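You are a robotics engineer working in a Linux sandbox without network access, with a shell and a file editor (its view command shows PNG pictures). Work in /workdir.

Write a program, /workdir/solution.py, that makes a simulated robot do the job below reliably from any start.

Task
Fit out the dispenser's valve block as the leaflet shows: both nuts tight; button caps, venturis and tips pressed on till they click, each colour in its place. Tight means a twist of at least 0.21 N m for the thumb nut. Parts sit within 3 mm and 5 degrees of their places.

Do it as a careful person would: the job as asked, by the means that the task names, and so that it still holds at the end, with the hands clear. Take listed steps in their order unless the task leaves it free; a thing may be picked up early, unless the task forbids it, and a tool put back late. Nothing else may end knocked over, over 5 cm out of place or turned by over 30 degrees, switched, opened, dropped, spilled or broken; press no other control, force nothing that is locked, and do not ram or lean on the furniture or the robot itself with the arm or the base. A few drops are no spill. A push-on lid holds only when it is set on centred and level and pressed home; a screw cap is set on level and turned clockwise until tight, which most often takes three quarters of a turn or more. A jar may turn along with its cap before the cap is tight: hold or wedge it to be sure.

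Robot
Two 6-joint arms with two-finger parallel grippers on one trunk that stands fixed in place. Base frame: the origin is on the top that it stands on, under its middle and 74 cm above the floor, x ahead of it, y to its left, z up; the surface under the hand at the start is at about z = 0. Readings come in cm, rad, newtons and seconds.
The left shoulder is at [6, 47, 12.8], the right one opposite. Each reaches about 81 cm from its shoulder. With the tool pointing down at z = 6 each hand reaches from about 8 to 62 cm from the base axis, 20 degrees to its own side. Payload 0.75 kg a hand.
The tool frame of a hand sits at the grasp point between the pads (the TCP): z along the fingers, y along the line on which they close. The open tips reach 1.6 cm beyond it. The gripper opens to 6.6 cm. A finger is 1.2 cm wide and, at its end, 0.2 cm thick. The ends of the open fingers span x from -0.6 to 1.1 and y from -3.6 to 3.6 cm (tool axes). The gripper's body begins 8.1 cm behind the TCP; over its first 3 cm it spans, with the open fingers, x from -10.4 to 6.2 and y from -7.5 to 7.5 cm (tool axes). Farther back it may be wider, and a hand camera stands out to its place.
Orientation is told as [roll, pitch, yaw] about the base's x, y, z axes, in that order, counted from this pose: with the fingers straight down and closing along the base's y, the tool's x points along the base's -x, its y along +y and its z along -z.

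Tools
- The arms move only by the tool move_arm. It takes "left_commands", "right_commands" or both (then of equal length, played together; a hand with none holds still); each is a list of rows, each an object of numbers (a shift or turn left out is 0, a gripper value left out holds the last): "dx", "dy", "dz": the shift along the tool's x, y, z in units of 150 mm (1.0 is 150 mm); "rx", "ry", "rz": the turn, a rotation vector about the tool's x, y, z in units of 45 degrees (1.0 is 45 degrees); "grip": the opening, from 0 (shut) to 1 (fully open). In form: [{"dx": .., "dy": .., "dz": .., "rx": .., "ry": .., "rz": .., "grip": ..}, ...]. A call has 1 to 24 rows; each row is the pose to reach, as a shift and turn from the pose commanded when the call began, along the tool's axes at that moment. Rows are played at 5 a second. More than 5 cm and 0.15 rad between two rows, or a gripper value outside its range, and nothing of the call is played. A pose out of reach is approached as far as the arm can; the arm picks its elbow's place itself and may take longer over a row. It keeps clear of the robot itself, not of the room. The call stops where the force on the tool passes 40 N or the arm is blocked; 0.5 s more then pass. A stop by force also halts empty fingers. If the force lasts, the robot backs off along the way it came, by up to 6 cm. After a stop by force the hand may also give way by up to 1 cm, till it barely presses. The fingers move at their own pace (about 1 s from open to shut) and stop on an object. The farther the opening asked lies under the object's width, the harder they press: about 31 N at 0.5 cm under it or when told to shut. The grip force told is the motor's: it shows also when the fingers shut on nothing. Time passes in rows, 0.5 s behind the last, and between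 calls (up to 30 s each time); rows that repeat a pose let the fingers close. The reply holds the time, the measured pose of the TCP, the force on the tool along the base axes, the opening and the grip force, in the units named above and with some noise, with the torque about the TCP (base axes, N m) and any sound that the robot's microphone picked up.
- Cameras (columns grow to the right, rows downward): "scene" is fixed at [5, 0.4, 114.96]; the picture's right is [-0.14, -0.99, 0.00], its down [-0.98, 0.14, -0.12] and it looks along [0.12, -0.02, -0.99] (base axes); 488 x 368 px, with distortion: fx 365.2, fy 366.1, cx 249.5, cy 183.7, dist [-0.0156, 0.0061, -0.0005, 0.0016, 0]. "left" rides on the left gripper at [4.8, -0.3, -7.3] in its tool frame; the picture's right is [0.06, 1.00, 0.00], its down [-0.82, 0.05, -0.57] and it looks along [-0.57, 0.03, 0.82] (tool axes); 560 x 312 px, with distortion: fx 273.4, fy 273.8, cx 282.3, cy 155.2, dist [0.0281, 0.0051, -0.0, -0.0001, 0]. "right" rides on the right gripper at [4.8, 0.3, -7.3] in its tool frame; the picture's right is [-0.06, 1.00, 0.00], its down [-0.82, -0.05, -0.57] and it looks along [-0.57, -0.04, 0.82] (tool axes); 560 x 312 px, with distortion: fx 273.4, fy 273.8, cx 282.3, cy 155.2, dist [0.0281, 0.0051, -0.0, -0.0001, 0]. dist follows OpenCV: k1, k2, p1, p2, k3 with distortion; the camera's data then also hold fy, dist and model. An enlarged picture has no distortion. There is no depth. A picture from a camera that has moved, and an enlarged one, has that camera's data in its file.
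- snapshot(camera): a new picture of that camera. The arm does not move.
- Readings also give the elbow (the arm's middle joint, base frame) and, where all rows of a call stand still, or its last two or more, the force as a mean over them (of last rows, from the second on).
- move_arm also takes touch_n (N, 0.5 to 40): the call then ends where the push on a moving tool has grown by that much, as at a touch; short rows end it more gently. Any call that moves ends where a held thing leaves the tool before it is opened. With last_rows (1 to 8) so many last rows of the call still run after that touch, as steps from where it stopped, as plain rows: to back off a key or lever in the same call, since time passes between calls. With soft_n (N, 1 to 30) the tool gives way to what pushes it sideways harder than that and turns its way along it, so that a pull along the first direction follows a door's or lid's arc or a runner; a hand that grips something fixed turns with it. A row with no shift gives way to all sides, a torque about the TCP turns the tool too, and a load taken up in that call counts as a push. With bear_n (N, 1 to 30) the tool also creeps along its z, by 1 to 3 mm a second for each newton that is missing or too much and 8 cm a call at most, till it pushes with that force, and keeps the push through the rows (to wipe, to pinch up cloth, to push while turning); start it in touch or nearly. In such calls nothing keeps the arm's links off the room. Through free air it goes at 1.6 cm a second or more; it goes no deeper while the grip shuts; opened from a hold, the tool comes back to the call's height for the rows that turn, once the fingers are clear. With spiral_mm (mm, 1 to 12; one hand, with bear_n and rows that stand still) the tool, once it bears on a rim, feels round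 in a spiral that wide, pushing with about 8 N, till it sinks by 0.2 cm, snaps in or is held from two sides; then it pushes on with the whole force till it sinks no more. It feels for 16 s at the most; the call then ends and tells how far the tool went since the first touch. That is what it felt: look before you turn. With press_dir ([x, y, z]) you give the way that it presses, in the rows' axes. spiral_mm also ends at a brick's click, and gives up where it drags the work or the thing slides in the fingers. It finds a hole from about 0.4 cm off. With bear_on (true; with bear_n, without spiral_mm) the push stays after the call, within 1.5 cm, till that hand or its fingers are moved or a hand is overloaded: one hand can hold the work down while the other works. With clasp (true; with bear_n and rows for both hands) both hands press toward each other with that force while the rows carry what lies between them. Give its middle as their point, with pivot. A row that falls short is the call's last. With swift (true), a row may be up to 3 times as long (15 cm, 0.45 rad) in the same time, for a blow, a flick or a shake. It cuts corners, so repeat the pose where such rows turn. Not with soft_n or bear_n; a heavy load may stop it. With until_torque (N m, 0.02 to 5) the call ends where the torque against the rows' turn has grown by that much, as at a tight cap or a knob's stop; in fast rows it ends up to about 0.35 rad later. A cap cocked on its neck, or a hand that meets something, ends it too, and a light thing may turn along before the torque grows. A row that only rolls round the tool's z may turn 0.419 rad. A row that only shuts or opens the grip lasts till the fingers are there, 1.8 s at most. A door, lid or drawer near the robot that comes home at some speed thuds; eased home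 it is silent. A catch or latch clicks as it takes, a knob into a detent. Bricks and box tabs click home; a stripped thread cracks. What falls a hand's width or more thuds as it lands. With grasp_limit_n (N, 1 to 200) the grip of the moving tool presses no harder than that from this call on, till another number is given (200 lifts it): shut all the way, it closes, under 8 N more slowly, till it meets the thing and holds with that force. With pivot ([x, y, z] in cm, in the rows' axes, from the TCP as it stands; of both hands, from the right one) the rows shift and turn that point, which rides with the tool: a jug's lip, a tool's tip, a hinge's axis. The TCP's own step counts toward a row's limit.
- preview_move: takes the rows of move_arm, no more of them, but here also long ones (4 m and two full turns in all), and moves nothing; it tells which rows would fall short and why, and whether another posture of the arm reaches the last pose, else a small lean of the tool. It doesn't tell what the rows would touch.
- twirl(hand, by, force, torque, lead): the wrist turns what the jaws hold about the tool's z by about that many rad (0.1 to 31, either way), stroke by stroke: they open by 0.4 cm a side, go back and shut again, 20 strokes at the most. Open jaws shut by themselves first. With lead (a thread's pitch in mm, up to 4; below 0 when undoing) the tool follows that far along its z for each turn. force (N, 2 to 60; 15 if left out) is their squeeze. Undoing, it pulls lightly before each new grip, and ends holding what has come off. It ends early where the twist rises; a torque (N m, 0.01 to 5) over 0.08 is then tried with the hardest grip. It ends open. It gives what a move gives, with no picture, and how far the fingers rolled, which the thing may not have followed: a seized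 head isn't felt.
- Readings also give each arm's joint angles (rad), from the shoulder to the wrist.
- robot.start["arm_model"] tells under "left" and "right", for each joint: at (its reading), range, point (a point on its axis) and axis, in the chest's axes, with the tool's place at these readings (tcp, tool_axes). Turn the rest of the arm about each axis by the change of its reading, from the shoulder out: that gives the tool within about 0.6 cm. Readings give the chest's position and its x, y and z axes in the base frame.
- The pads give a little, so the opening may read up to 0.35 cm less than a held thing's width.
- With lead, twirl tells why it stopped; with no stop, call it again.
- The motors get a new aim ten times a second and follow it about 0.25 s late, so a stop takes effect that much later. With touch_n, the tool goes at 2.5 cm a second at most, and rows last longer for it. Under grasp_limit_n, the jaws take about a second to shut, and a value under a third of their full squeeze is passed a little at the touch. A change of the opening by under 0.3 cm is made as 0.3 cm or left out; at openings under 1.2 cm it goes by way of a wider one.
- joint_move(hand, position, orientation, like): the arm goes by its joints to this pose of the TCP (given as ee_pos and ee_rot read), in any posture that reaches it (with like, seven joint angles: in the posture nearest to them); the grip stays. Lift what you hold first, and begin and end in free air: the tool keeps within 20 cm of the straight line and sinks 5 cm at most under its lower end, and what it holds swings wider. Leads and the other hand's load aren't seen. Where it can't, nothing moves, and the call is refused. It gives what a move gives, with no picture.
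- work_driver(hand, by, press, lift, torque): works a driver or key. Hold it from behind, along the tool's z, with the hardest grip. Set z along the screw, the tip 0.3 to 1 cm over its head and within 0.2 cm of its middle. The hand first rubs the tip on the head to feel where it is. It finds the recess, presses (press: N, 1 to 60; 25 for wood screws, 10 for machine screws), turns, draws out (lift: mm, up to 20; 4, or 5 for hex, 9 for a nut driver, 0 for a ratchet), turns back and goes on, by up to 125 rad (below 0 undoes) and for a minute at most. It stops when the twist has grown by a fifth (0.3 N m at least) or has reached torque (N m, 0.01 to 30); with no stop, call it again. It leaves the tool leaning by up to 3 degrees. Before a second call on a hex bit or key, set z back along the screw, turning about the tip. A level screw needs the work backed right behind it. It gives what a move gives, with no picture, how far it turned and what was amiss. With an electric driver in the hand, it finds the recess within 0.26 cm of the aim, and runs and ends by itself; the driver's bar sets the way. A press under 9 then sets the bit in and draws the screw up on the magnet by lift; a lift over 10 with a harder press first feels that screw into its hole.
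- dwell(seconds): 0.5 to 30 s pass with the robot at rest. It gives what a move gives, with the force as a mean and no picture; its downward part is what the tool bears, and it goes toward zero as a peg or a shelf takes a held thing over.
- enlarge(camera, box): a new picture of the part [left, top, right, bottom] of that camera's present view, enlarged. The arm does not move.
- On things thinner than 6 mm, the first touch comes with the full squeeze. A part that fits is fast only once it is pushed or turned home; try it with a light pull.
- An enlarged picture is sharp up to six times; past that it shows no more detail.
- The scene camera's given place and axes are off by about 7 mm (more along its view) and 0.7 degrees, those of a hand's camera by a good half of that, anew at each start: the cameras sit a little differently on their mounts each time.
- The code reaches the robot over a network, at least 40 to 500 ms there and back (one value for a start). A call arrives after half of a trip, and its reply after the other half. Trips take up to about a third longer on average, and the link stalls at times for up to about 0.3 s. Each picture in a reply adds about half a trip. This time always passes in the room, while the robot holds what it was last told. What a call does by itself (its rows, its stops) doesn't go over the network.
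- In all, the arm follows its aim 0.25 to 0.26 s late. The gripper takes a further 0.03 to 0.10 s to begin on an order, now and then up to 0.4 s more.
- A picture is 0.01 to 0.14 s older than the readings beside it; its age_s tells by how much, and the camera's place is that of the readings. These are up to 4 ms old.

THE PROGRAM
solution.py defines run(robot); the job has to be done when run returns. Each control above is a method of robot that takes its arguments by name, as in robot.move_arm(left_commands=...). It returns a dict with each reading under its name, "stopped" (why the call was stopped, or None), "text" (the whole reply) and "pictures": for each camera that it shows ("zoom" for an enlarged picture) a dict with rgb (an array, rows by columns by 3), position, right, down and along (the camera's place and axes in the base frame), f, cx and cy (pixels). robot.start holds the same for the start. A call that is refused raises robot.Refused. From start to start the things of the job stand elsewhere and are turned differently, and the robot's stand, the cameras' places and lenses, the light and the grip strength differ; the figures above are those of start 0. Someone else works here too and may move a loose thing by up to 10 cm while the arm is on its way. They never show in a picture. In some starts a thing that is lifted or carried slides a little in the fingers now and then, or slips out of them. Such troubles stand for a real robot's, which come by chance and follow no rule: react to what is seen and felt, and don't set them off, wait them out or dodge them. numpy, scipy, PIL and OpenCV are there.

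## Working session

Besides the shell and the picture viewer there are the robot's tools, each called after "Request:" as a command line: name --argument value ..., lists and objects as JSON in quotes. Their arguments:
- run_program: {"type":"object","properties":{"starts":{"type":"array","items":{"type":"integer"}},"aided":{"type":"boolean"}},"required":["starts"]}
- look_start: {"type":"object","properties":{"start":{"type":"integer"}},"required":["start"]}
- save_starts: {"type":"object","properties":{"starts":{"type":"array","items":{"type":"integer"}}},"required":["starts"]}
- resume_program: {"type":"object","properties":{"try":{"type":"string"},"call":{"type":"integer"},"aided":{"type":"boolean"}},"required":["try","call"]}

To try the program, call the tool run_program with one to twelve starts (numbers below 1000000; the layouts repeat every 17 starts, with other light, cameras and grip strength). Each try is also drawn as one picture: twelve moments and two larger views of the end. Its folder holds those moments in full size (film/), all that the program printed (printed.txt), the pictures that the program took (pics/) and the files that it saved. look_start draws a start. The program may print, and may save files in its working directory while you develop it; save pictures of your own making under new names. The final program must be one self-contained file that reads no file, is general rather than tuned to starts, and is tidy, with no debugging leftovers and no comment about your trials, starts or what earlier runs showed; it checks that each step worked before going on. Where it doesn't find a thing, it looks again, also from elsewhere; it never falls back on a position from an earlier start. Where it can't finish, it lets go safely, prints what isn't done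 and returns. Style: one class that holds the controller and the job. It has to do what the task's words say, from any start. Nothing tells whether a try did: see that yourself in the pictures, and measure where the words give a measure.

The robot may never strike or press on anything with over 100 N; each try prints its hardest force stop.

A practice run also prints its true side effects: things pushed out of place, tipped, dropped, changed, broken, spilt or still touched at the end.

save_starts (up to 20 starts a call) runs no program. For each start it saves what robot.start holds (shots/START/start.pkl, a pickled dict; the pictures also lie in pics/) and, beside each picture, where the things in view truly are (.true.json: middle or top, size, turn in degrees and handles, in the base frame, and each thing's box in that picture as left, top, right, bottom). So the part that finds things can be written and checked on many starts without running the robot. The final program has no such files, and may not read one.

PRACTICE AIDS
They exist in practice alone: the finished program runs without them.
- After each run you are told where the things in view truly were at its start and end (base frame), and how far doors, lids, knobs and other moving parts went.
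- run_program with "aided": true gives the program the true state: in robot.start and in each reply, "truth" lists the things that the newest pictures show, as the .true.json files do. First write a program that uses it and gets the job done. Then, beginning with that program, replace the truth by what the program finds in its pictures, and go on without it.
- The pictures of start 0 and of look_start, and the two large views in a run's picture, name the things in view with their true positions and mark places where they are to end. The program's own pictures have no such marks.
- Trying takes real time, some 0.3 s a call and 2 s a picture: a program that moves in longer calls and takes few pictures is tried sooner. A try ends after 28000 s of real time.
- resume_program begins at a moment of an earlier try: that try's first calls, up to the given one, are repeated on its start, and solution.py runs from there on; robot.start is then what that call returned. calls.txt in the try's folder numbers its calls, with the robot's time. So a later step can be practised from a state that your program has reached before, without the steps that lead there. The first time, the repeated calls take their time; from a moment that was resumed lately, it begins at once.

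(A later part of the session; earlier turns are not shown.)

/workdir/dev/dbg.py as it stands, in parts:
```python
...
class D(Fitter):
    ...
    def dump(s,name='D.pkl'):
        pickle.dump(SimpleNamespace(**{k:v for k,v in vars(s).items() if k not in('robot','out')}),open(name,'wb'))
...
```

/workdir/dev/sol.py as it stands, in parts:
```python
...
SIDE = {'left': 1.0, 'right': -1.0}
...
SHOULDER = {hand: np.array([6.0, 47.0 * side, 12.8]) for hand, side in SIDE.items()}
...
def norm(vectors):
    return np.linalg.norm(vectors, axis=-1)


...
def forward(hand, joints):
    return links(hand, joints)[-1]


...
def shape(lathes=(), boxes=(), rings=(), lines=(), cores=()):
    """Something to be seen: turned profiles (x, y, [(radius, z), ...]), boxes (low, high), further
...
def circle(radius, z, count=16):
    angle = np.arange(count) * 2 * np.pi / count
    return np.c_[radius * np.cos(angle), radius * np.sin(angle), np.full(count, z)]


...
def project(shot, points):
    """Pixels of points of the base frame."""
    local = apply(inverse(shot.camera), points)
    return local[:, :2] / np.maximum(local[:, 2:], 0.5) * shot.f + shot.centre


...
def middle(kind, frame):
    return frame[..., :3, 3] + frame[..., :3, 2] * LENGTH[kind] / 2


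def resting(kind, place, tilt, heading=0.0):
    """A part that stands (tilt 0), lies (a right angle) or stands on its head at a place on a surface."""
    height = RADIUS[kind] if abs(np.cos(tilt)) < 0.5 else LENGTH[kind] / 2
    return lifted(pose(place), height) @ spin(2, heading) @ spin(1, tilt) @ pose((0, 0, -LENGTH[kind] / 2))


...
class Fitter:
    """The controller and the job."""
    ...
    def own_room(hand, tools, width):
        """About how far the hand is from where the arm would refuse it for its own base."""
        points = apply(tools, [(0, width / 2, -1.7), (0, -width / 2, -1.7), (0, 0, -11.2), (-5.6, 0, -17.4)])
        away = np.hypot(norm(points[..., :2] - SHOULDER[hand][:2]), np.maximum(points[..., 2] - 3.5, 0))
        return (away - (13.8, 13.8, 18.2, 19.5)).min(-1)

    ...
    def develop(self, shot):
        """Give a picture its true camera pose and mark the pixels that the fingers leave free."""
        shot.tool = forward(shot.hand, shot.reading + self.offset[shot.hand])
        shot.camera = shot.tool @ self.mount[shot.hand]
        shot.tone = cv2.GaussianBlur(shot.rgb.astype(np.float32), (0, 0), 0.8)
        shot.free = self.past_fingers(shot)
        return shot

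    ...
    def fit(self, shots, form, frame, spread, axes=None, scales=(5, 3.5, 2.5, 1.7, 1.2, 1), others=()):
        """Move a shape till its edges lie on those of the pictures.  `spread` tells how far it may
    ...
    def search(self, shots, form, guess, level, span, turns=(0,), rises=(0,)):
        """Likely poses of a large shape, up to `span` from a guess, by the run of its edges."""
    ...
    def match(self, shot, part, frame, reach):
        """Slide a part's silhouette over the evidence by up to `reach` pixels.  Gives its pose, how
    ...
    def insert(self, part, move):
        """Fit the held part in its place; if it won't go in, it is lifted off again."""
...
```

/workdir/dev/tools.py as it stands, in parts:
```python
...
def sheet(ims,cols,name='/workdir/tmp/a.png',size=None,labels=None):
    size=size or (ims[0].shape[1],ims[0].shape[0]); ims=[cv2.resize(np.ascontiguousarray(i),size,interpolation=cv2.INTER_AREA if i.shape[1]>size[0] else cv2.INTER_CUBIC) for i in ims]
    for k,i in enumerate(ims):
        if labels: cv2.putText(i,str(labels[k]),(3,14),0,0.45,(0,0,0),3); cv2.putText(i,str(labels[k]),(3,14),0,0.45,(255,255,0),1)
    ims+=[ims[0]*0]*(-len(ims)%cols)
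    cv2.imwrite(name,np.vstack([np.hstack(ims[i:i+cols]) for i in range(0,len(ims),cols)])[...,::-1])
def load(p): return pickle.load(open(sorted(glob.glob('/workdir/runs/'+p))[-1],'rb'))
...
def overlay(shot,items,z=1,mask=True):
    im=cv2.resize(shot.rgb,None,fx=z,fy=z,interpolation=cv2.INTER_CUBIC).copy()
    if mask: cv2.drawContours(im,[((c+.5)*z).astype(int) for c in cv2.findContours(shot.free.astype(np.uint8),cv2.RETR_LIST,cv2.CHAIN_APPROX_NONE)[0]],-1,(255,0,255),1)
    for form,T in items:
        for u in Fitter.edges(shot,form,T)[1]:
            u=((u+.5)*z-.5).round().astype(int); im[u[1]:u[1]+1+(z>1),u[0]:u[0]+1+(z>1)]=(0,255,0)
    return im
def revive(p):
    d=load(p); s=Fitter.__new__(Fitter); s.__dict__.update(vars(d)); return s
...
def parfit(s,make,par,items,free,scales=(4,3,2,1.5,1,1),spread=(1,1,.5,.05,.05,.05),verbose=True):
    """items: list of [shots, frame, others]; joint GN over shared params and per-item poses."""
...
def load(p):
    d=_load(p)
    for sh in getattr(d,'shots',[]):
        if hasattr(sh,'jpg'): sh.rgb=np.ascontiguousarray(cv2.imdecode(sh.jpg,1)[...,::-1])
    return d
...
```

View /workdir/tmp/a.png

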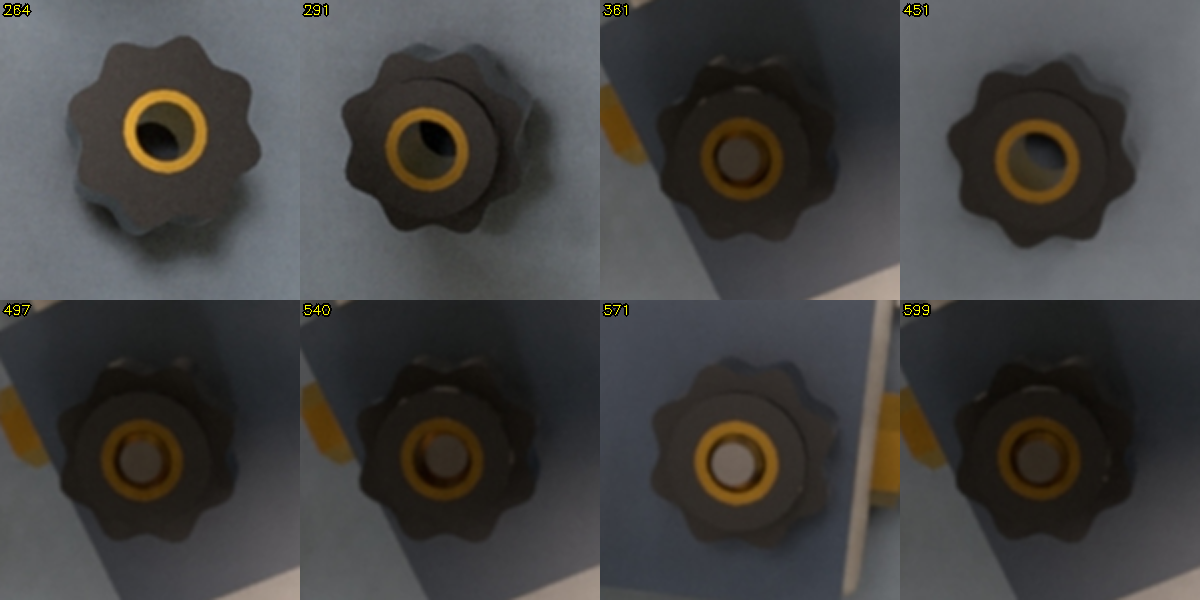

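```bash
cd /workdir && cat > tmp/n2.py <<'E'
import sys; sys.path.insert(0,'/workdir/dev')
from tools import *
s=revive('026_start15/D.pkl')
def make(p):
    radii = p['r'] - p['a'] * np.cos(np.arange(48) * np.pi / 3)
    rims = [circle(radii, z, 48) for z in (p['hc'], 1.5)]
    return shape(lathes=[(0,0,[(p['rc'],0),(p['rc'],p['hc'])])],rings=[(0, 0, r, z) for r in (p['ro'],p['ri']) for z in (0,1.5)], cores=[(0, 0, 1.18, p['hc'], 1.18, 1.5)],
                 lines=[line for rim in rims for line in zip(rim, np.roll(rim, 1, 0))])
par=dict(r=1.295,a=.115,hc=.3,rc=1.02,ro=.58,ri=.425)
by={sh.call:s.develop(sh) for sh in s.shots if sh.tag.endswith('nut')}
items=[]
for c,pl,tilt in ((264,(39.1,-19.9,0),0),(291,(32.8,-49,0),np.pi),(451,(42.1,13.9,0),np.pi),(361,(31.5,13.2,7.7),np.pi),(497,(31.6,13.2,7.7),np.pi),(540,(31.6,13.2,7.7),np.pi),(571,(31.5,13.3,7.7),np.pi),(599,(31.5,13.3,7.7),np.pi)):
    sh=[by[c-1],by[c]]
    F=max((s.fit(sh,make(par),resting('nut',pl,tilt,h),(.5,.5,.06,.01,.01,.2),scales=(8,6,4,3,2,1.5)) for h in (0,.26,.52)),key=lambda f:f.score)
    print(c,round(F.score,2)); items.append([sh,F.frame,()])
par=parfit(s,make,par,items,list(par),scales=(3,2,2,1.5,1.5,1,1),spread=(1,1,.2,.02,.02,.2))
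ims=[]
for sh,F,_ in items:
    im=overlay(sh[1],[(make(par),F)],2,False); u=project(sh[1],[middle('nut',F)])[0]*2
    ims.append(cv2.getRectSubPix(im,(300,300),tuple(map(float,u))))
sheet(ims,4)
E
python tmp/n2.py
```

```text
264 0.86
291 0.84
451 0.81
361 0.75
497 0.76
540 0.74
571 0.8
599 0.78
{'r': 1.313, 'a': 0.117, 'hc': 0.305, 'rc': 0.993, 'ro': 0.601, 'ri': 0.431} score [0.72 0.77 0.83]
```

View /workdir/tmp/a.png

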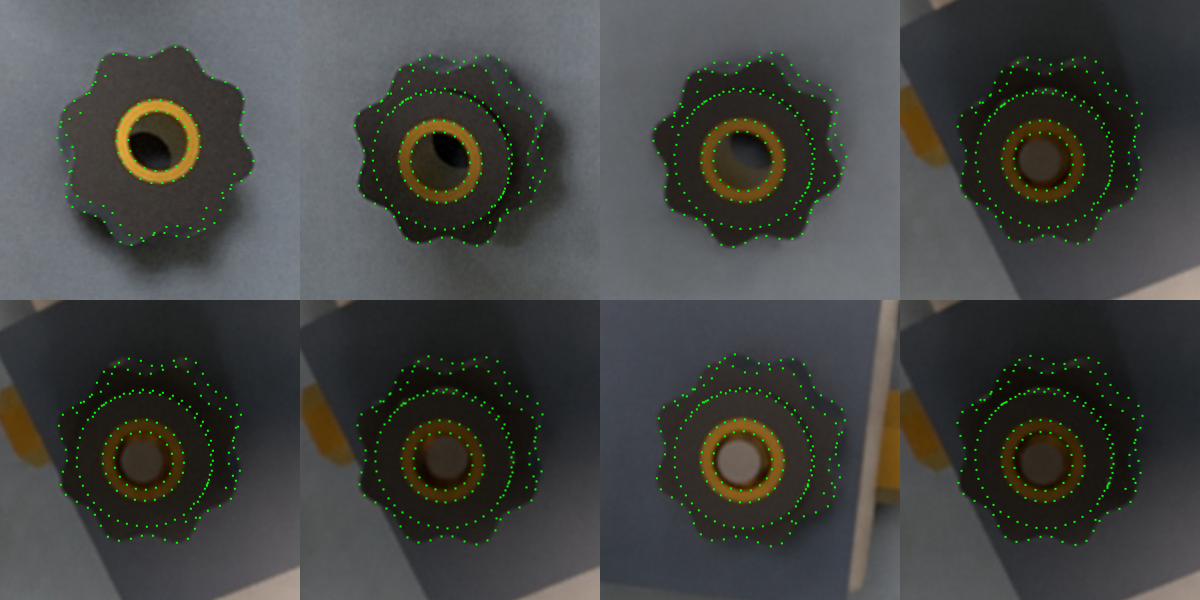

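```bash
cd /workdir && cat > tmp/r2.py <<'E'
import sys; sys.path.insert(0,'/workdir/dev')
from tools import *
import re
D=[]  # (hand,width,ok Q,bad Q)
for r in ('018','019'):
    P=pickle.load(open(f'/workdir/runs/{r}_start0/prev.pkl','rb'))
    for i,(h,Q,t) in enumerate(P):
        w=6.6 if r=='018' or 450<=i<510 else 3.5
        m=re.search(r'\(row (\d+): ([^;]*);',t)
        if t.startswith('REF'): continue
        if not m: D.append((h,w,Q,None)); continue
        k=int(m[1])-1
        if 'body' in m[2] and -1.1<Q[k,0]<1.3 and k>0: D.append((h,w,Q[:k],Q[k]))
        elif k>0: D.append((h,w,Q[:k],None))
pickle.dump(D,open('/workdir/tmp/own.pkl','wb'))
ok=np.array([Fitter.own_room(h,forward(h,Q),w).min() for h,w,Q,b in D]); bad=np.array([Fitter.own_room(h,forward(h,b),w) for h,w,Q,b in D if b is not None])
print(len(ok),len(bad)); print('ok',np.percentile(ok,[0,1,5,10,20])); print('bad',np.percentile(bad,[50,70,80,90,95,99,100]))
for h,w,Q,b in D:
    if b is not None and Fitter.own_room(h,forward(h,b),w)>1.5: T=forward(h,b); print(h,w,b,T[:3,3],round(float(Fitter.own_room(h,T,w)),1))
s=revive('026_start8/D.pkl')
for L in s.log:
    t=L['reply']['text']
    if "robot's body" in t and 'commands' in L:
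        k=int(re.search(r'\(row (\d+):',t)[1])-1; C=L['commands']; h=L['hand']; k+=24*((len(C)-1)//24) if len(C)>24 and k+24*((len(C)-1)//24)<len(C) else 0
        print(L['call'],len(C),k,C[k],forward(h,C[k])[:3,3],'cmd',round(float(Fitter.own_room(h,forward(h,C[k]),L['reply'][h+'_width'])),1),'true',round(float(Fitter.own_room(h,forward(h,C[k]+s.offset[h]),L['reply'][h+'_width'])),1))
print(s.offset)
E
python tmp/r2.py | tail -45
```

```text
1250 567
ok [-5.386 -1.308 -0.64  -0.311  0.176]
bad [-0.234  0.111  0.373  0.764  1.036  2.251 24.607]
right 6.6 [-1.007 -0.581  2.415 -0.347  0.933  2.32 ] [ 14.783 -71.112  15.698] 11.6
right 6.6 [ 1.137  0.114  1.626  0.53   1.575 -2.062] [ 11.964 -10.128  19.928] 24.6
right 6.6 [-0.006 -1.008  2.487 -0.273  1.841 -0.928] [ 10.052 -52.224  17.683] 2.2
right 6.6 [ 1.069 -0.067  2.094  0.567  1.14  -2.365] [ 12.687 -14.561  12.506] 17.4
right 6.6 [-0.96  -1.251  2.572  0.403  1.759  1.455] [ 14.2   -45.304  16.917] 2.2
right 6.6 [ 1.191  0.531  1.758  1.027  1.085 -2.605] [ 8.252 -0.558  2.89 ] 24.1
left 6.6 [ 1.267  0.164  1.819 -0.167  1.854 -1.886] [16.701 23.493 14.329] 14.7
right 3.5 [-0.296 -0.239  2.663  0.004  0.725 -2.039] [ 23.548 -52.308   0.812] 2.1
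right 3.5 [ 0.399 -0.107  2.607  0.438  0.925 -2.134] [ 18.413 -34.429   0.964] 2.3
419 12 7 [-0.769 -0.332  2.591  0.353  1.181  0.741] [ 20.442 -52.087   5.857] cmd 0.3 true 1.0
446 15 10 [-0.665 -0.15   2.461  0.265  1.344 -2.768] [ 20.356 -51.785   6.232] cmd 1.1 true 1.8
455 20 15 [-0.871  0.026  2.421  0.409  1.446  0.34 ] [ 20.797 -52.349   6.032] cmd 1.3 true 1.9
468 33 29 [-0.761 -0.15   2.534  0.348  1.24  -2.681] [ 20.306 -51.735   4.647] cmd 0.2 true 0.9
474 15 10 [-0.537 -0.348  2.555  0.177  1.188 -2.607] [ 20.287 -51.718   6.12 ] cmd 0.8 true 1.6
486 19 13 [-0.482 -0.522  2.527  0.119  1.247  0.898] [ 20.612 -52.11    9.451] cmd 2.1 true 2.8
493 30 25 [-0.633 -0.428  2.613  0.269  1.13  -2.214] [ 20.473 -51.663   6.149] cmd 0.2 true 1.0
609 19 15 [ 0.671 -0.24   2.409  0.068  1.532 -0.415] [ 15.261 -37.898   9.577] cmd 2.1 true 2.6
{'left': array([-0.006, -0.006,  0.003,  0.008, -0.021,  0.024]), 'right': array([ 0.007, -0.002, -0.006,  0.006, -0.035,  0.02 ])}
```

```bash
cd /workdir && cat > tmp/r3.py <<'E'
import sys; sys.path.insert(0,'/workdir/dev')
from tools import *
D=pickle.load(open('/workdir/tmp/own.pkl','rb'))
Q=[];W=[];Y=[];H=[]
for h,w,ok,b in D:
    T=forward(h,ok); r=Fitter.own_room(h,T,w)
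    for k in np.argsort(r)[:2]:
        if r[k]<4 and r[k]>-4: Q.append(ok[k]);W.append(w);Y.append(1);H.append(h)
    if b is not None and Fitter.own_room(h,forward(h,b),w)<4: Q.append(b);W.append(w);Y.append(-1);H.append(h)
Q,W,Y=map(np.array,(Q,W,Y)); T=np.array([forward(h,q) for h,q in zip(H,Q)]); S=np.array([SHOULDER[h]*(1,1,0) for h in H]); sd=np.array([SIDE[h] for h in H])
print(len(Y),(Y<0).sum())
def model(x,n,parts=False):
    base=x[:4]; out=[]
    P=x[4:].reshape(n,4)
    for k,(a,b,c,r) in enumerate(P):
        for sg in ((1,-1) if k<3 else (1,)):
            loc=np.c_[a+0*W,sg*(b+W/2*(k<2)),c+0*W]; p=np.einsum('nij,nj->ni',T[:,:3,:3],loc)+T[:,:3,3]-S
            p=p-np.c_[base[0]+0*W,base[1]*sd,base[2]+0*W]
            out.append(norm(p)-r)
    out=np.array(out)
    return out if parts else -np.log(np.exp(-out*8).sum(0))/8
rng=np.random.default_rng(0); best=None
for trial in range(14):
    n=7
    x0=np.r_[0,0,3.5,0, 0,0,-1.7,13.8, 0,0,0.5,12, 0,4,-8,15, 0,0,-11.2,18, -5.6,0,-17.4,19, 4,0,-9,15, -7,0,-10,15]+rng.normal(0,1,32)*(trial>0)
    f=lambda x:np.r_[np.maximum(0.1-Y*model(x,n),0),0.02*(x-x0)]
    r=least_squares(f,x0,loss='soft_l1',f_scale=.3,max_nfev=60); m=model(r.x,n)
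    print(round(r.cost,2),(Y*m<0).sum(),(Y*m<-.3).sum(),(Y*m<-.6).sum())
    if best is None or r.cost<best.cost: best=r
x=best.x; print(x[:4]); print(x[4:].reshape(-1,4)); print(np.bincount(model(x,n,True).argmin(0)))
m0=np.array([Fitter.own_room(h,t,w) for h,t,w in zip(H,T,W)]); print('old',(Y*m0<0).sum(),(Y*m0<-.3).sum(),(Y*m0<-.6).sum())
E
python tmp/r3.py
```

```text
1993 562
43.74 421 218 115
44.92 403 219 117
44.23 424 225 114
43.26 422 226 112
42.34 415 205 109
43.0 411 233 109
42.49 430 206 115
43.21 426 218 111
43.64 424 222 113
42.22 429 208 107
46.41 428 238 122
46.38 424 242 121
42.98 426 207 115
42.96 429 210 113
[ 0.744 -0.102  3.992 -1.434]
[[  0.027   0.342  -2.784  13.185]
 [  2.156   1.093   1.781   9.431]
 [  3.596   7.058  -5.988   9.13 ]
 [ -0.424   1.153 -12.109  17.643]
 [-10.069   1.411 -14.902  13.556]
 [ 11.563  -2.238  -2.464   3.245]
 [ -5.979  -4.656 -15.243  15.274]]
[532 622 281 233  34  38 149  33  39  32]
old 464 284 153
```

```bash
cd /workdir && cat >> tmp/r3.py <<'E'
E
sed -i '/^def model/,$d' tmp/r3.py && cat >> tmp/r3.py <<'E'
def model(x,n,parts=False):
    out=[]; P=x[12:].reshape(n,4)
    for k,(a,b,c,r) in enumerate(P):
        for sg in ((1,-1) if k<3 else (1,)):
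            loc=np.c_[a+0*W,sg*(b+W/2*(k<2)),c+0*W]; p=np.einsum('nij,nj->ni',T[:,:3,:3],loc)+T[:,:3,3]-S
            # box
            cs,sn=np.cos(x[3]),np.sin(x[3]); u=np.c_[cs*p[:,0]+sn*p[:,1]*sd-x[0],np.abs(-sn*p[:,0]+cs*p[:,1]*sd)-x[1],p[:,2]-x[2]]
            out.append(norm(np.maximum(u,0))+np.minimum(u.max(1),0)-r)
            out.append(np.hypot(norm(p[:,:2]-(x[4],0)),np.maximum(p[:,2]-x[5],0))-x[6]-r)
    out=np.array(out)
    return out if parts else -np.log(np.exp(-out*8).sum(0))/8
rng=np.random.default_rng(0); best=None
for trial in range(14):
    n=7
    x0=np.r_[9,9,3,0,0,8,7,0,0,0,0,0, 0,0,-1.7,3.8, 0,0,0.5,2, 0,4,-8,5, 0,0,-11.2,8, -5.6,0,-17.4,9, 4,0,-9,5, -7,0,-10,5]+rng.normal(0,1,40)*(trial>0)*np.r_[2,2,2,.1,np.ones(36)]
    f=lambda x:np.r_[np.maximum(0.1-Y*model(x,n),0),0.02*(x-x0)]
    r=least_squares(f,x0,loss='soft_l1',f_scale=.3,max_nfev=60); m=model(r.x,n)
    print(round(r.cost,2),(Y*m<0).sum(),(Y*m<-.3).sum(),(Y*m<-.6).sum())
    if best is None or r.cost<best.cost: best=r
x=best.x; print(x[:7]); print(x[12:].reshape(-1,4)); print(np.bincount(model(x,n,True).argmin(0)))
E
python tmp/r3.py
```

```text
1993 562
22.94 303 129 42
30.3 351 166 67
45.92 420 237 119
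44.18 418 233 113
22.57 292 122 45
43.34 421 224 104
28.35 332 148 59
26.02 359 141 43
46.78 428 241 120
21.67 304 115 38
44.13 419 229 111
38.19 386 195 93
43.16 428 212 114
47.47 429 238 126
[ 6.332  4.013  6.451 -0.075 -9.052  8.167  9.4  ]
[[  1.606   1.816  -5.033   5.808]
 [  0.304   0.174  -0.604   5.715]
 [ -2.277   3.752  -3.565   4.766]
 [ -0.796  -0.487 -12.175   7.38 ]
 [ -5.478   1.957 -15.914  10.351]
 [  5.37    0.525  -9.39    5.84 ]
 [ -5.953  -5.912 -11.526   7.018]]
[198  16 219  17 509  49 494  31 149   0 112   2   0   0  37  20  94   0  31  15]
```

```bash
cd /workdir && sed -i '/^def model/,$d' tmp/r3.py && cat >> tmp/r3.py <<'E'
from scipy.optimize import minimize
def model(x,n,parts=False):
    out=[]; P=x[5:].reshape(n,4)
    for k,(a,b,c,r) in enumerate(P):
        for sg in ((1,-1) if k<3 else (1,)):
            loc=np.c_[a+0*W,sg*(b+W/2*(k<2))*(k<3),c+0*W]; p=np.einsum('nij,nj->ni',T[:,:3,:3],loc)+T[:,:3,3]-S
            u=np.c_[p[:,0]-x[0],np.abs(p[:,1])-x[1],p[:,2]-x[2]]
            out.append(norm(np.maximum(u,0))+np.minimum(u.max(1),0)-r)
    out=np.array(out)
    return out if parts else -np.log(np.exp(-out*12).sum(0))/12
rng=np.random.default_rng(1); best=None
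for trial in range(24):
    n=7
    x0=np.r_[8,8,7,0,0, 0,0,-4,4.5, 0,0,0,4, 0,4,-8,5, 0,0,-12,7, -5.6,0,-17.4,8, 4,0,-9,5, -7,0,-10,5]+rng.normal(0,1,33)*(trial>0)*np.r_[2,2,2,0,0,np.ones(28)]
    f=lambda x:np.r_[np.maximum(0.1-Y*model(x,n),0),0.02*(x-x0)]
    r=least_squares(f,x0,loss='soft_l1',f_scale=.3,max_nfev=60); m=model(r.x,n)
    print(round(r.cost,2),(Y*m<0).sum(),(Y*m<-.3).sum(),(Y*m<-.6).sum(),r.x[:3],end=' | ')
    if best is None or r.cost<best.cost: best=r
x=best.x; print(); print(best.cost,x[:3]); print(x[5:].reshape(-1,4)); print(np.bincount(model(x,n,True).argmin(0)))
m=model(x,n); a=np.arctan2((T[:,1,3]-S[:,1])*-sd,T[:,0,3]-6)
for lo in np.arange(-1.5,1.5,.3):
    k=(a>lo)&(a<lo+.3)
    if (k&(Y<0)).sum()>3: print(round(lo,1),k.sum(),np.percentile(m[k&(Y<0)],[50,90]),np.percentile(m[k&(Y>0)],[5,25]))
E
python tmp/r3.py
```

```text
1993 562
32.47 353 158 57 [4.811 3.125 5.759] | 39.93 384 206 97 [4.383 2.797 5.848] | 35.55 355 177 74 [4.586 2.976 5.911] | 37.07 357 181 84 [4.581 2.968 5.813] | 30.3 306 142 56 [4.978 3.445 6.013] | 30.01 298 139 55 [4.994 3.464 6.012] | 37.05 359 183 84 [4.591 2.977 5.818] | 30.35 306 142 56 [4.964 3.437 6.005] | 35.7 371 166 71 [4.726 3.027 6.068] | 32.48 353 158 57 [4.812 3.125 5.76 ] | 35.4 353 176 75 [4.848 3.133 5.885] | 36.34 387 183 79 [4.302 2.777 5.809] | 40.39 389 204 94 [4.377 2.758 5.78 ] | 30.46 308 142 60 [4.908 3.367 6.005] | 29.45 296 133 53 [5.047 3.443 6.018] | 30.45 308 142 60 [4.907 3.366 6.005] | 33.76 353 169 67 [4.675 3.04  5.715] | 39.94 383 206 97 [4.383 2.797 5.849] | 29.96 303 141 58 [4.969 3.453 6.005] | 37.19 388 195 80 [4.517 2.9   5.772] | 35.6 356 154 76 [4.411 2.885 5.973] | 37.16 393 184 81 [4.377 2.791 5.826] | 37.25 374 182 81 [4.261 2.784 5.823] | 33.05 352 160 62 [4.783 3.079 5.737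] | 
29.453182607513302 [5.047 3.443 6.018]
[[ -1.679   1.594  -3.443   6.659]
 [  0.467   0.298  -0.732   6.977]
 [  2.376   4.394  -3.993   5.927]
 [ -0.387  -0.239 -13.436  12.817]
 [ -5.278   2.553 -15.955  12.399]
 [  6.424  -0.134  -8.668   5.792]
 [-11.654   1.11  -10.151   5.659]]
[206 201 532 530 161 175  38  45  80  25]
-1.2 42 [0.18  2.051] [-0.349  0.35 ]
-0.9 69 [-0.126  0.504] [-0.012  0.535]
-0.6 280 [-0.294  0.361] [-0.205  0.329]
-0.3 289 [-0.158  0.524] [-0.132  0.479]
0.0 367 [-0.455  0.181] [-0.204  0.23 ]
0.3 379 [-0.406  0.248] [-0.247  0.238]
0.6 389 [-0.299  0.336] [-0.223  0.275]
0.9 147 [-0.172  0.599] [-0.217  0.453]
```

```bash
cd /workdir && cat > tmp/sc.py <<'E'
import re,glob,sys,collections,numpy as np
S=collections.defaultdict(list)
for pat in sys.argv[1:]:
  for d in sorted(glob.glob('/workdir/runs/'+pat)):
    last=''
    for l in open(d+'/log.txt'):
        m=re.match(r'\[(\d+) (\d+)\] +(.*)',l)
        if not m: continue
        t=m[3]
        if t.startswith(('PLAN','EXAMINE')): last=t.split()[1].split('/')[0]
        v=re.findall(r'\[([^\]]*)\]',t)
        f=lambda s:[float(x) for x in s.split(',') if x.strip()] or [0]
        if t.startswith('identify True') and t.split()[2].startswith(last): S['id',last].append(max(f(v[-1])))
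        elif t.startswith('take held'): S['pre',last].append(max(f(v[0])))
        elif t.startswith('in hand'): S['hand',last].append(max(f(v[0])))
        elif t.startswith('on seat'): S['seat',last].append(float(t.split()[2]))
        elif t.startswith('put loose'): S['put',last].append(max(f(v[0])))
for k in sorted(S): print(k,len(S[k]),np.percentile(S[k],[0,10,50,90]).round(2))
E
python tmp/sc.py 024_start0 026_start7 026_start8; grep -c . runs/024_start0/log.txt; sed -n '/STEP venturi/,+42p' runs/026_start7/log.txt | cut -c1-190
```

```text
('hand', 'cap') 32 [0.46 0.71 0.93 0.96]
('hand', 'nut') 17 [0.92 0.92 0.96 0.98]
('hand', 'plate') 7 [0.8  0.82 0.94 0.96]
('hand', 'strainer') 24 [0.88 0.9  0.94 0.98]
('hand', 'tip') 30 [0.86 0.86 0.9  0.96]
('hand', 'venturi') 60 [0.59 0.73 0.87 0.93]
('id', 'cap') 34 [0.56 0.58 0.62 0.94]
('id', 'nut') 19 [0.56 0.58 0.87 0.95]
('id', 'plate') 3 [0.8  0.82 0.91 0.94]
('id', 'strainer') 12 [0.94 0.95 0.98 0.99]
('id', 'tip') 13 [0.82 0.83 0.92 0.96]
('id', 'venturi') 19 [0.57 0.88 0.92 0.94]
('pre', 'cap') 17 [0.47 0.48 0.82 0.91]
('pre', 'nut') 11 [0.74 0.85 0.9  0.94]
('pre', 'plate') 3 [0.94 0.95 0.97 0.98]
('pre', 'strainer') 13 [0.94 0.95 0.98 1.  ]
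('pre', 'tip') 22 [0.84 0.85 0.91 0.95]
('pre', 'venturi') 30 [0.54 0.72 0.91 0.95]
('put', 'cap') 4 [0.51 0.52 0.68 0.89]
('put', 'nut') 5 [0.84 0.84 0.86 0.92]
('put', 'strainer') 1 [0.96 0.96 0.96 0.96]
('put', 'tip') 14 [0.45 0.64 0.94 0.97]
('put', 'venturi') 19 [0.3  0.49 0.8  0.93]
('seat', 'cap') 12 [0.79 0.8  0.84 0.92]
('seat', 'nut') 6 [0.84 0.84 0.88 0.91]
('seat', 'plate') 3 [0.84 0.86 0.93 0.95]
('seat', 'strainer') 12 [0.89 0.91 0.97 0.99]
('seat', 'tip') 8 [0.64 0.74 0.86 0.91]
('seat', 'venturi') 11 [0.74 0.75 0.82 0.86]
534
[475 1107] STEP venturi
[475 1107] checkpoint venturi real 480
[475 1107] EXAMINE venturi/black[51.8 44.6  1.1]L180:0.87
[479 1115] revise - [] + []
[479 1115]  identify True venturi/black[51.7 44.6  1.2]L177:0.87 [-0.08  0.01  0.03] [0.95, 0.95, 0.95, 0.49, 0.44, 0.52]
[479 1115] PLAN venturi/black[51.7 44.6  1.2]L177:0.87 left 3.7 0 0 open 3.6 [42.02 14.02  1.14] [0.71 0.71 0.  ] None 0.3s
[484 1123]  nudge 0.13->0.07 in 1
[486 1125] take held [0.96] [-0.03 -0.04  0.01] w 2.17 22.6 [-2.2, 1.4, -2.2]
[490 1132]  in hand [0.91] [-0.02  0.02 -0.01] [-0.    0.25 -0.15] w 2.17
[494 1138]  let go [2.3, -2.0, 4.2] [42.08 13.97  1.17] [40.51 40.1  -0.02]
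[496 1138] put loose False [0.45] [ 0.07 -0.06  0.  ]
[496 1138] EXAMINE venturi/black[44.1 15.9  1.1]L45:0.87
[499 1141] revise - [] + []
[499 1141]  identify True venturi/black[43.7 16.3  1.1]L45:0.87 [-0.08 -0.01  0.01] [0.94, 0.94, 0.94, 0.5, 0.47, 0.52]
[499 1141] PLAN venturi/black[43.7 16.3  1.1]L45:0.87 left 2.0 53 38 open 3.6 [26.77 13.48  4.05] [0. 0. 1.] 0 0.1s
[505 1152]  nudge 0.18->0.07 in 2
[507 1154] take held [0.88] [-0.   -0.01  0.08] w 2.16 22.8 [-0.3, -0.2, -1.3]
[511 1161]  in hand [0.93] [ 0.02 -0.02  0.01] [-0.11  0.49 -0.09] w 2.16
[511 1161]  block 0.83 226 [0.03 0.05 0.01] [-0.04 -0.09 -0.01]
[513 1165]  nudge 0.08->0.03 in 1
[515 1165]  in hand [0.9] [0.01 0.   0.  ] [-0.08  0.13 -0.06] w 2.16
[515 1165]  block 0.83 209 [0.02 0.03 0.01] [-0.07 -0.08  0.04]
[518 1170]  push 6 [ 0.02 -0.01  0.13] [1.0, 0.2, 7.7] 2.16
[519 1171]  push 10 [ 0.01 -0.    0.12] [1.4, -1.4, 11.0] 2.16
[520 1172]  push 14 [0.01 0.01 0.11] [-0.2, -2.0, 14.4] 2.16
[521 1174] TEXT move_arm None heard: snap
[521 1174]  push 18 [ 0.01 -0.03  0.01] [4.0, -4.9, 14.4] 2.16
[521 1174] enter True 0.01
[524 1178]  let go [4.0, -4.9, 14.4] [26.82 13.49  4.08] [-0.12  0.17 57.  ]
[526 1178]  block 0.83 220 [ 0.02  0.04 -0.01] [-0.02 -0.05  0.01]
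[526 1178]  on seat 0.82 141 0.28
[526 1178] EXAMINE venturi/black[21.6 21.6  1.1]L180:0.84
[530 1185] revise - [] + []
[530 1185]  identify True venturi/black[21.7 21.4  1.2]L177:0.84 [ 0.03 -0.28  0.03] [0.87, 0.63, 0.88, 0.52, 0.48, 0.52]
[530 1185] PLAN venturi/black[21.7 21.4  1.2]L177:0.84 left 6.6 15 0 open 6.6 [42.02 14.02  1.14] [0.71 0.71 0.  ] None 0.3s
[537 1200] take held [0.9] [-0.02  0.03 -0.  ] w 5.5 23.0 [-0.3, 0.2, -1.0]
[541 1207]  in hand [0.92] [-0.05  0.01 -0.03] [ 0.35 -0.22 -0.33] w 5.5
[545 1213]  let go [0.7, 0.2, -0.4] [42.18 13.9   1.29] [40.31 40.3  -0.07]
[547 1213] put loose True [0.94] [-0.12  0.12  0.  ]
[547 1213] PLAN venturi/black[43.9 16.1  1.1]L45:0.84 left 2.6 52 38 open 3.6 [26.84  0.28  4.05] [0. 0. 1.] 2 0.3s
[553 1224] take held [0.92] [0.03 0.   0.08] w 2.16 23.3 [-0.3, -0.4, -1.4]
[557 1231]  in hand [0.92] [ 0.03 -0.01  0.01] [-0.1   0.54 -0.08] w 2.16
[557 1231]  block 0.81 238 [-0.    0.04 -0.02] [ 0.03 -0.07  0.1 ]
```

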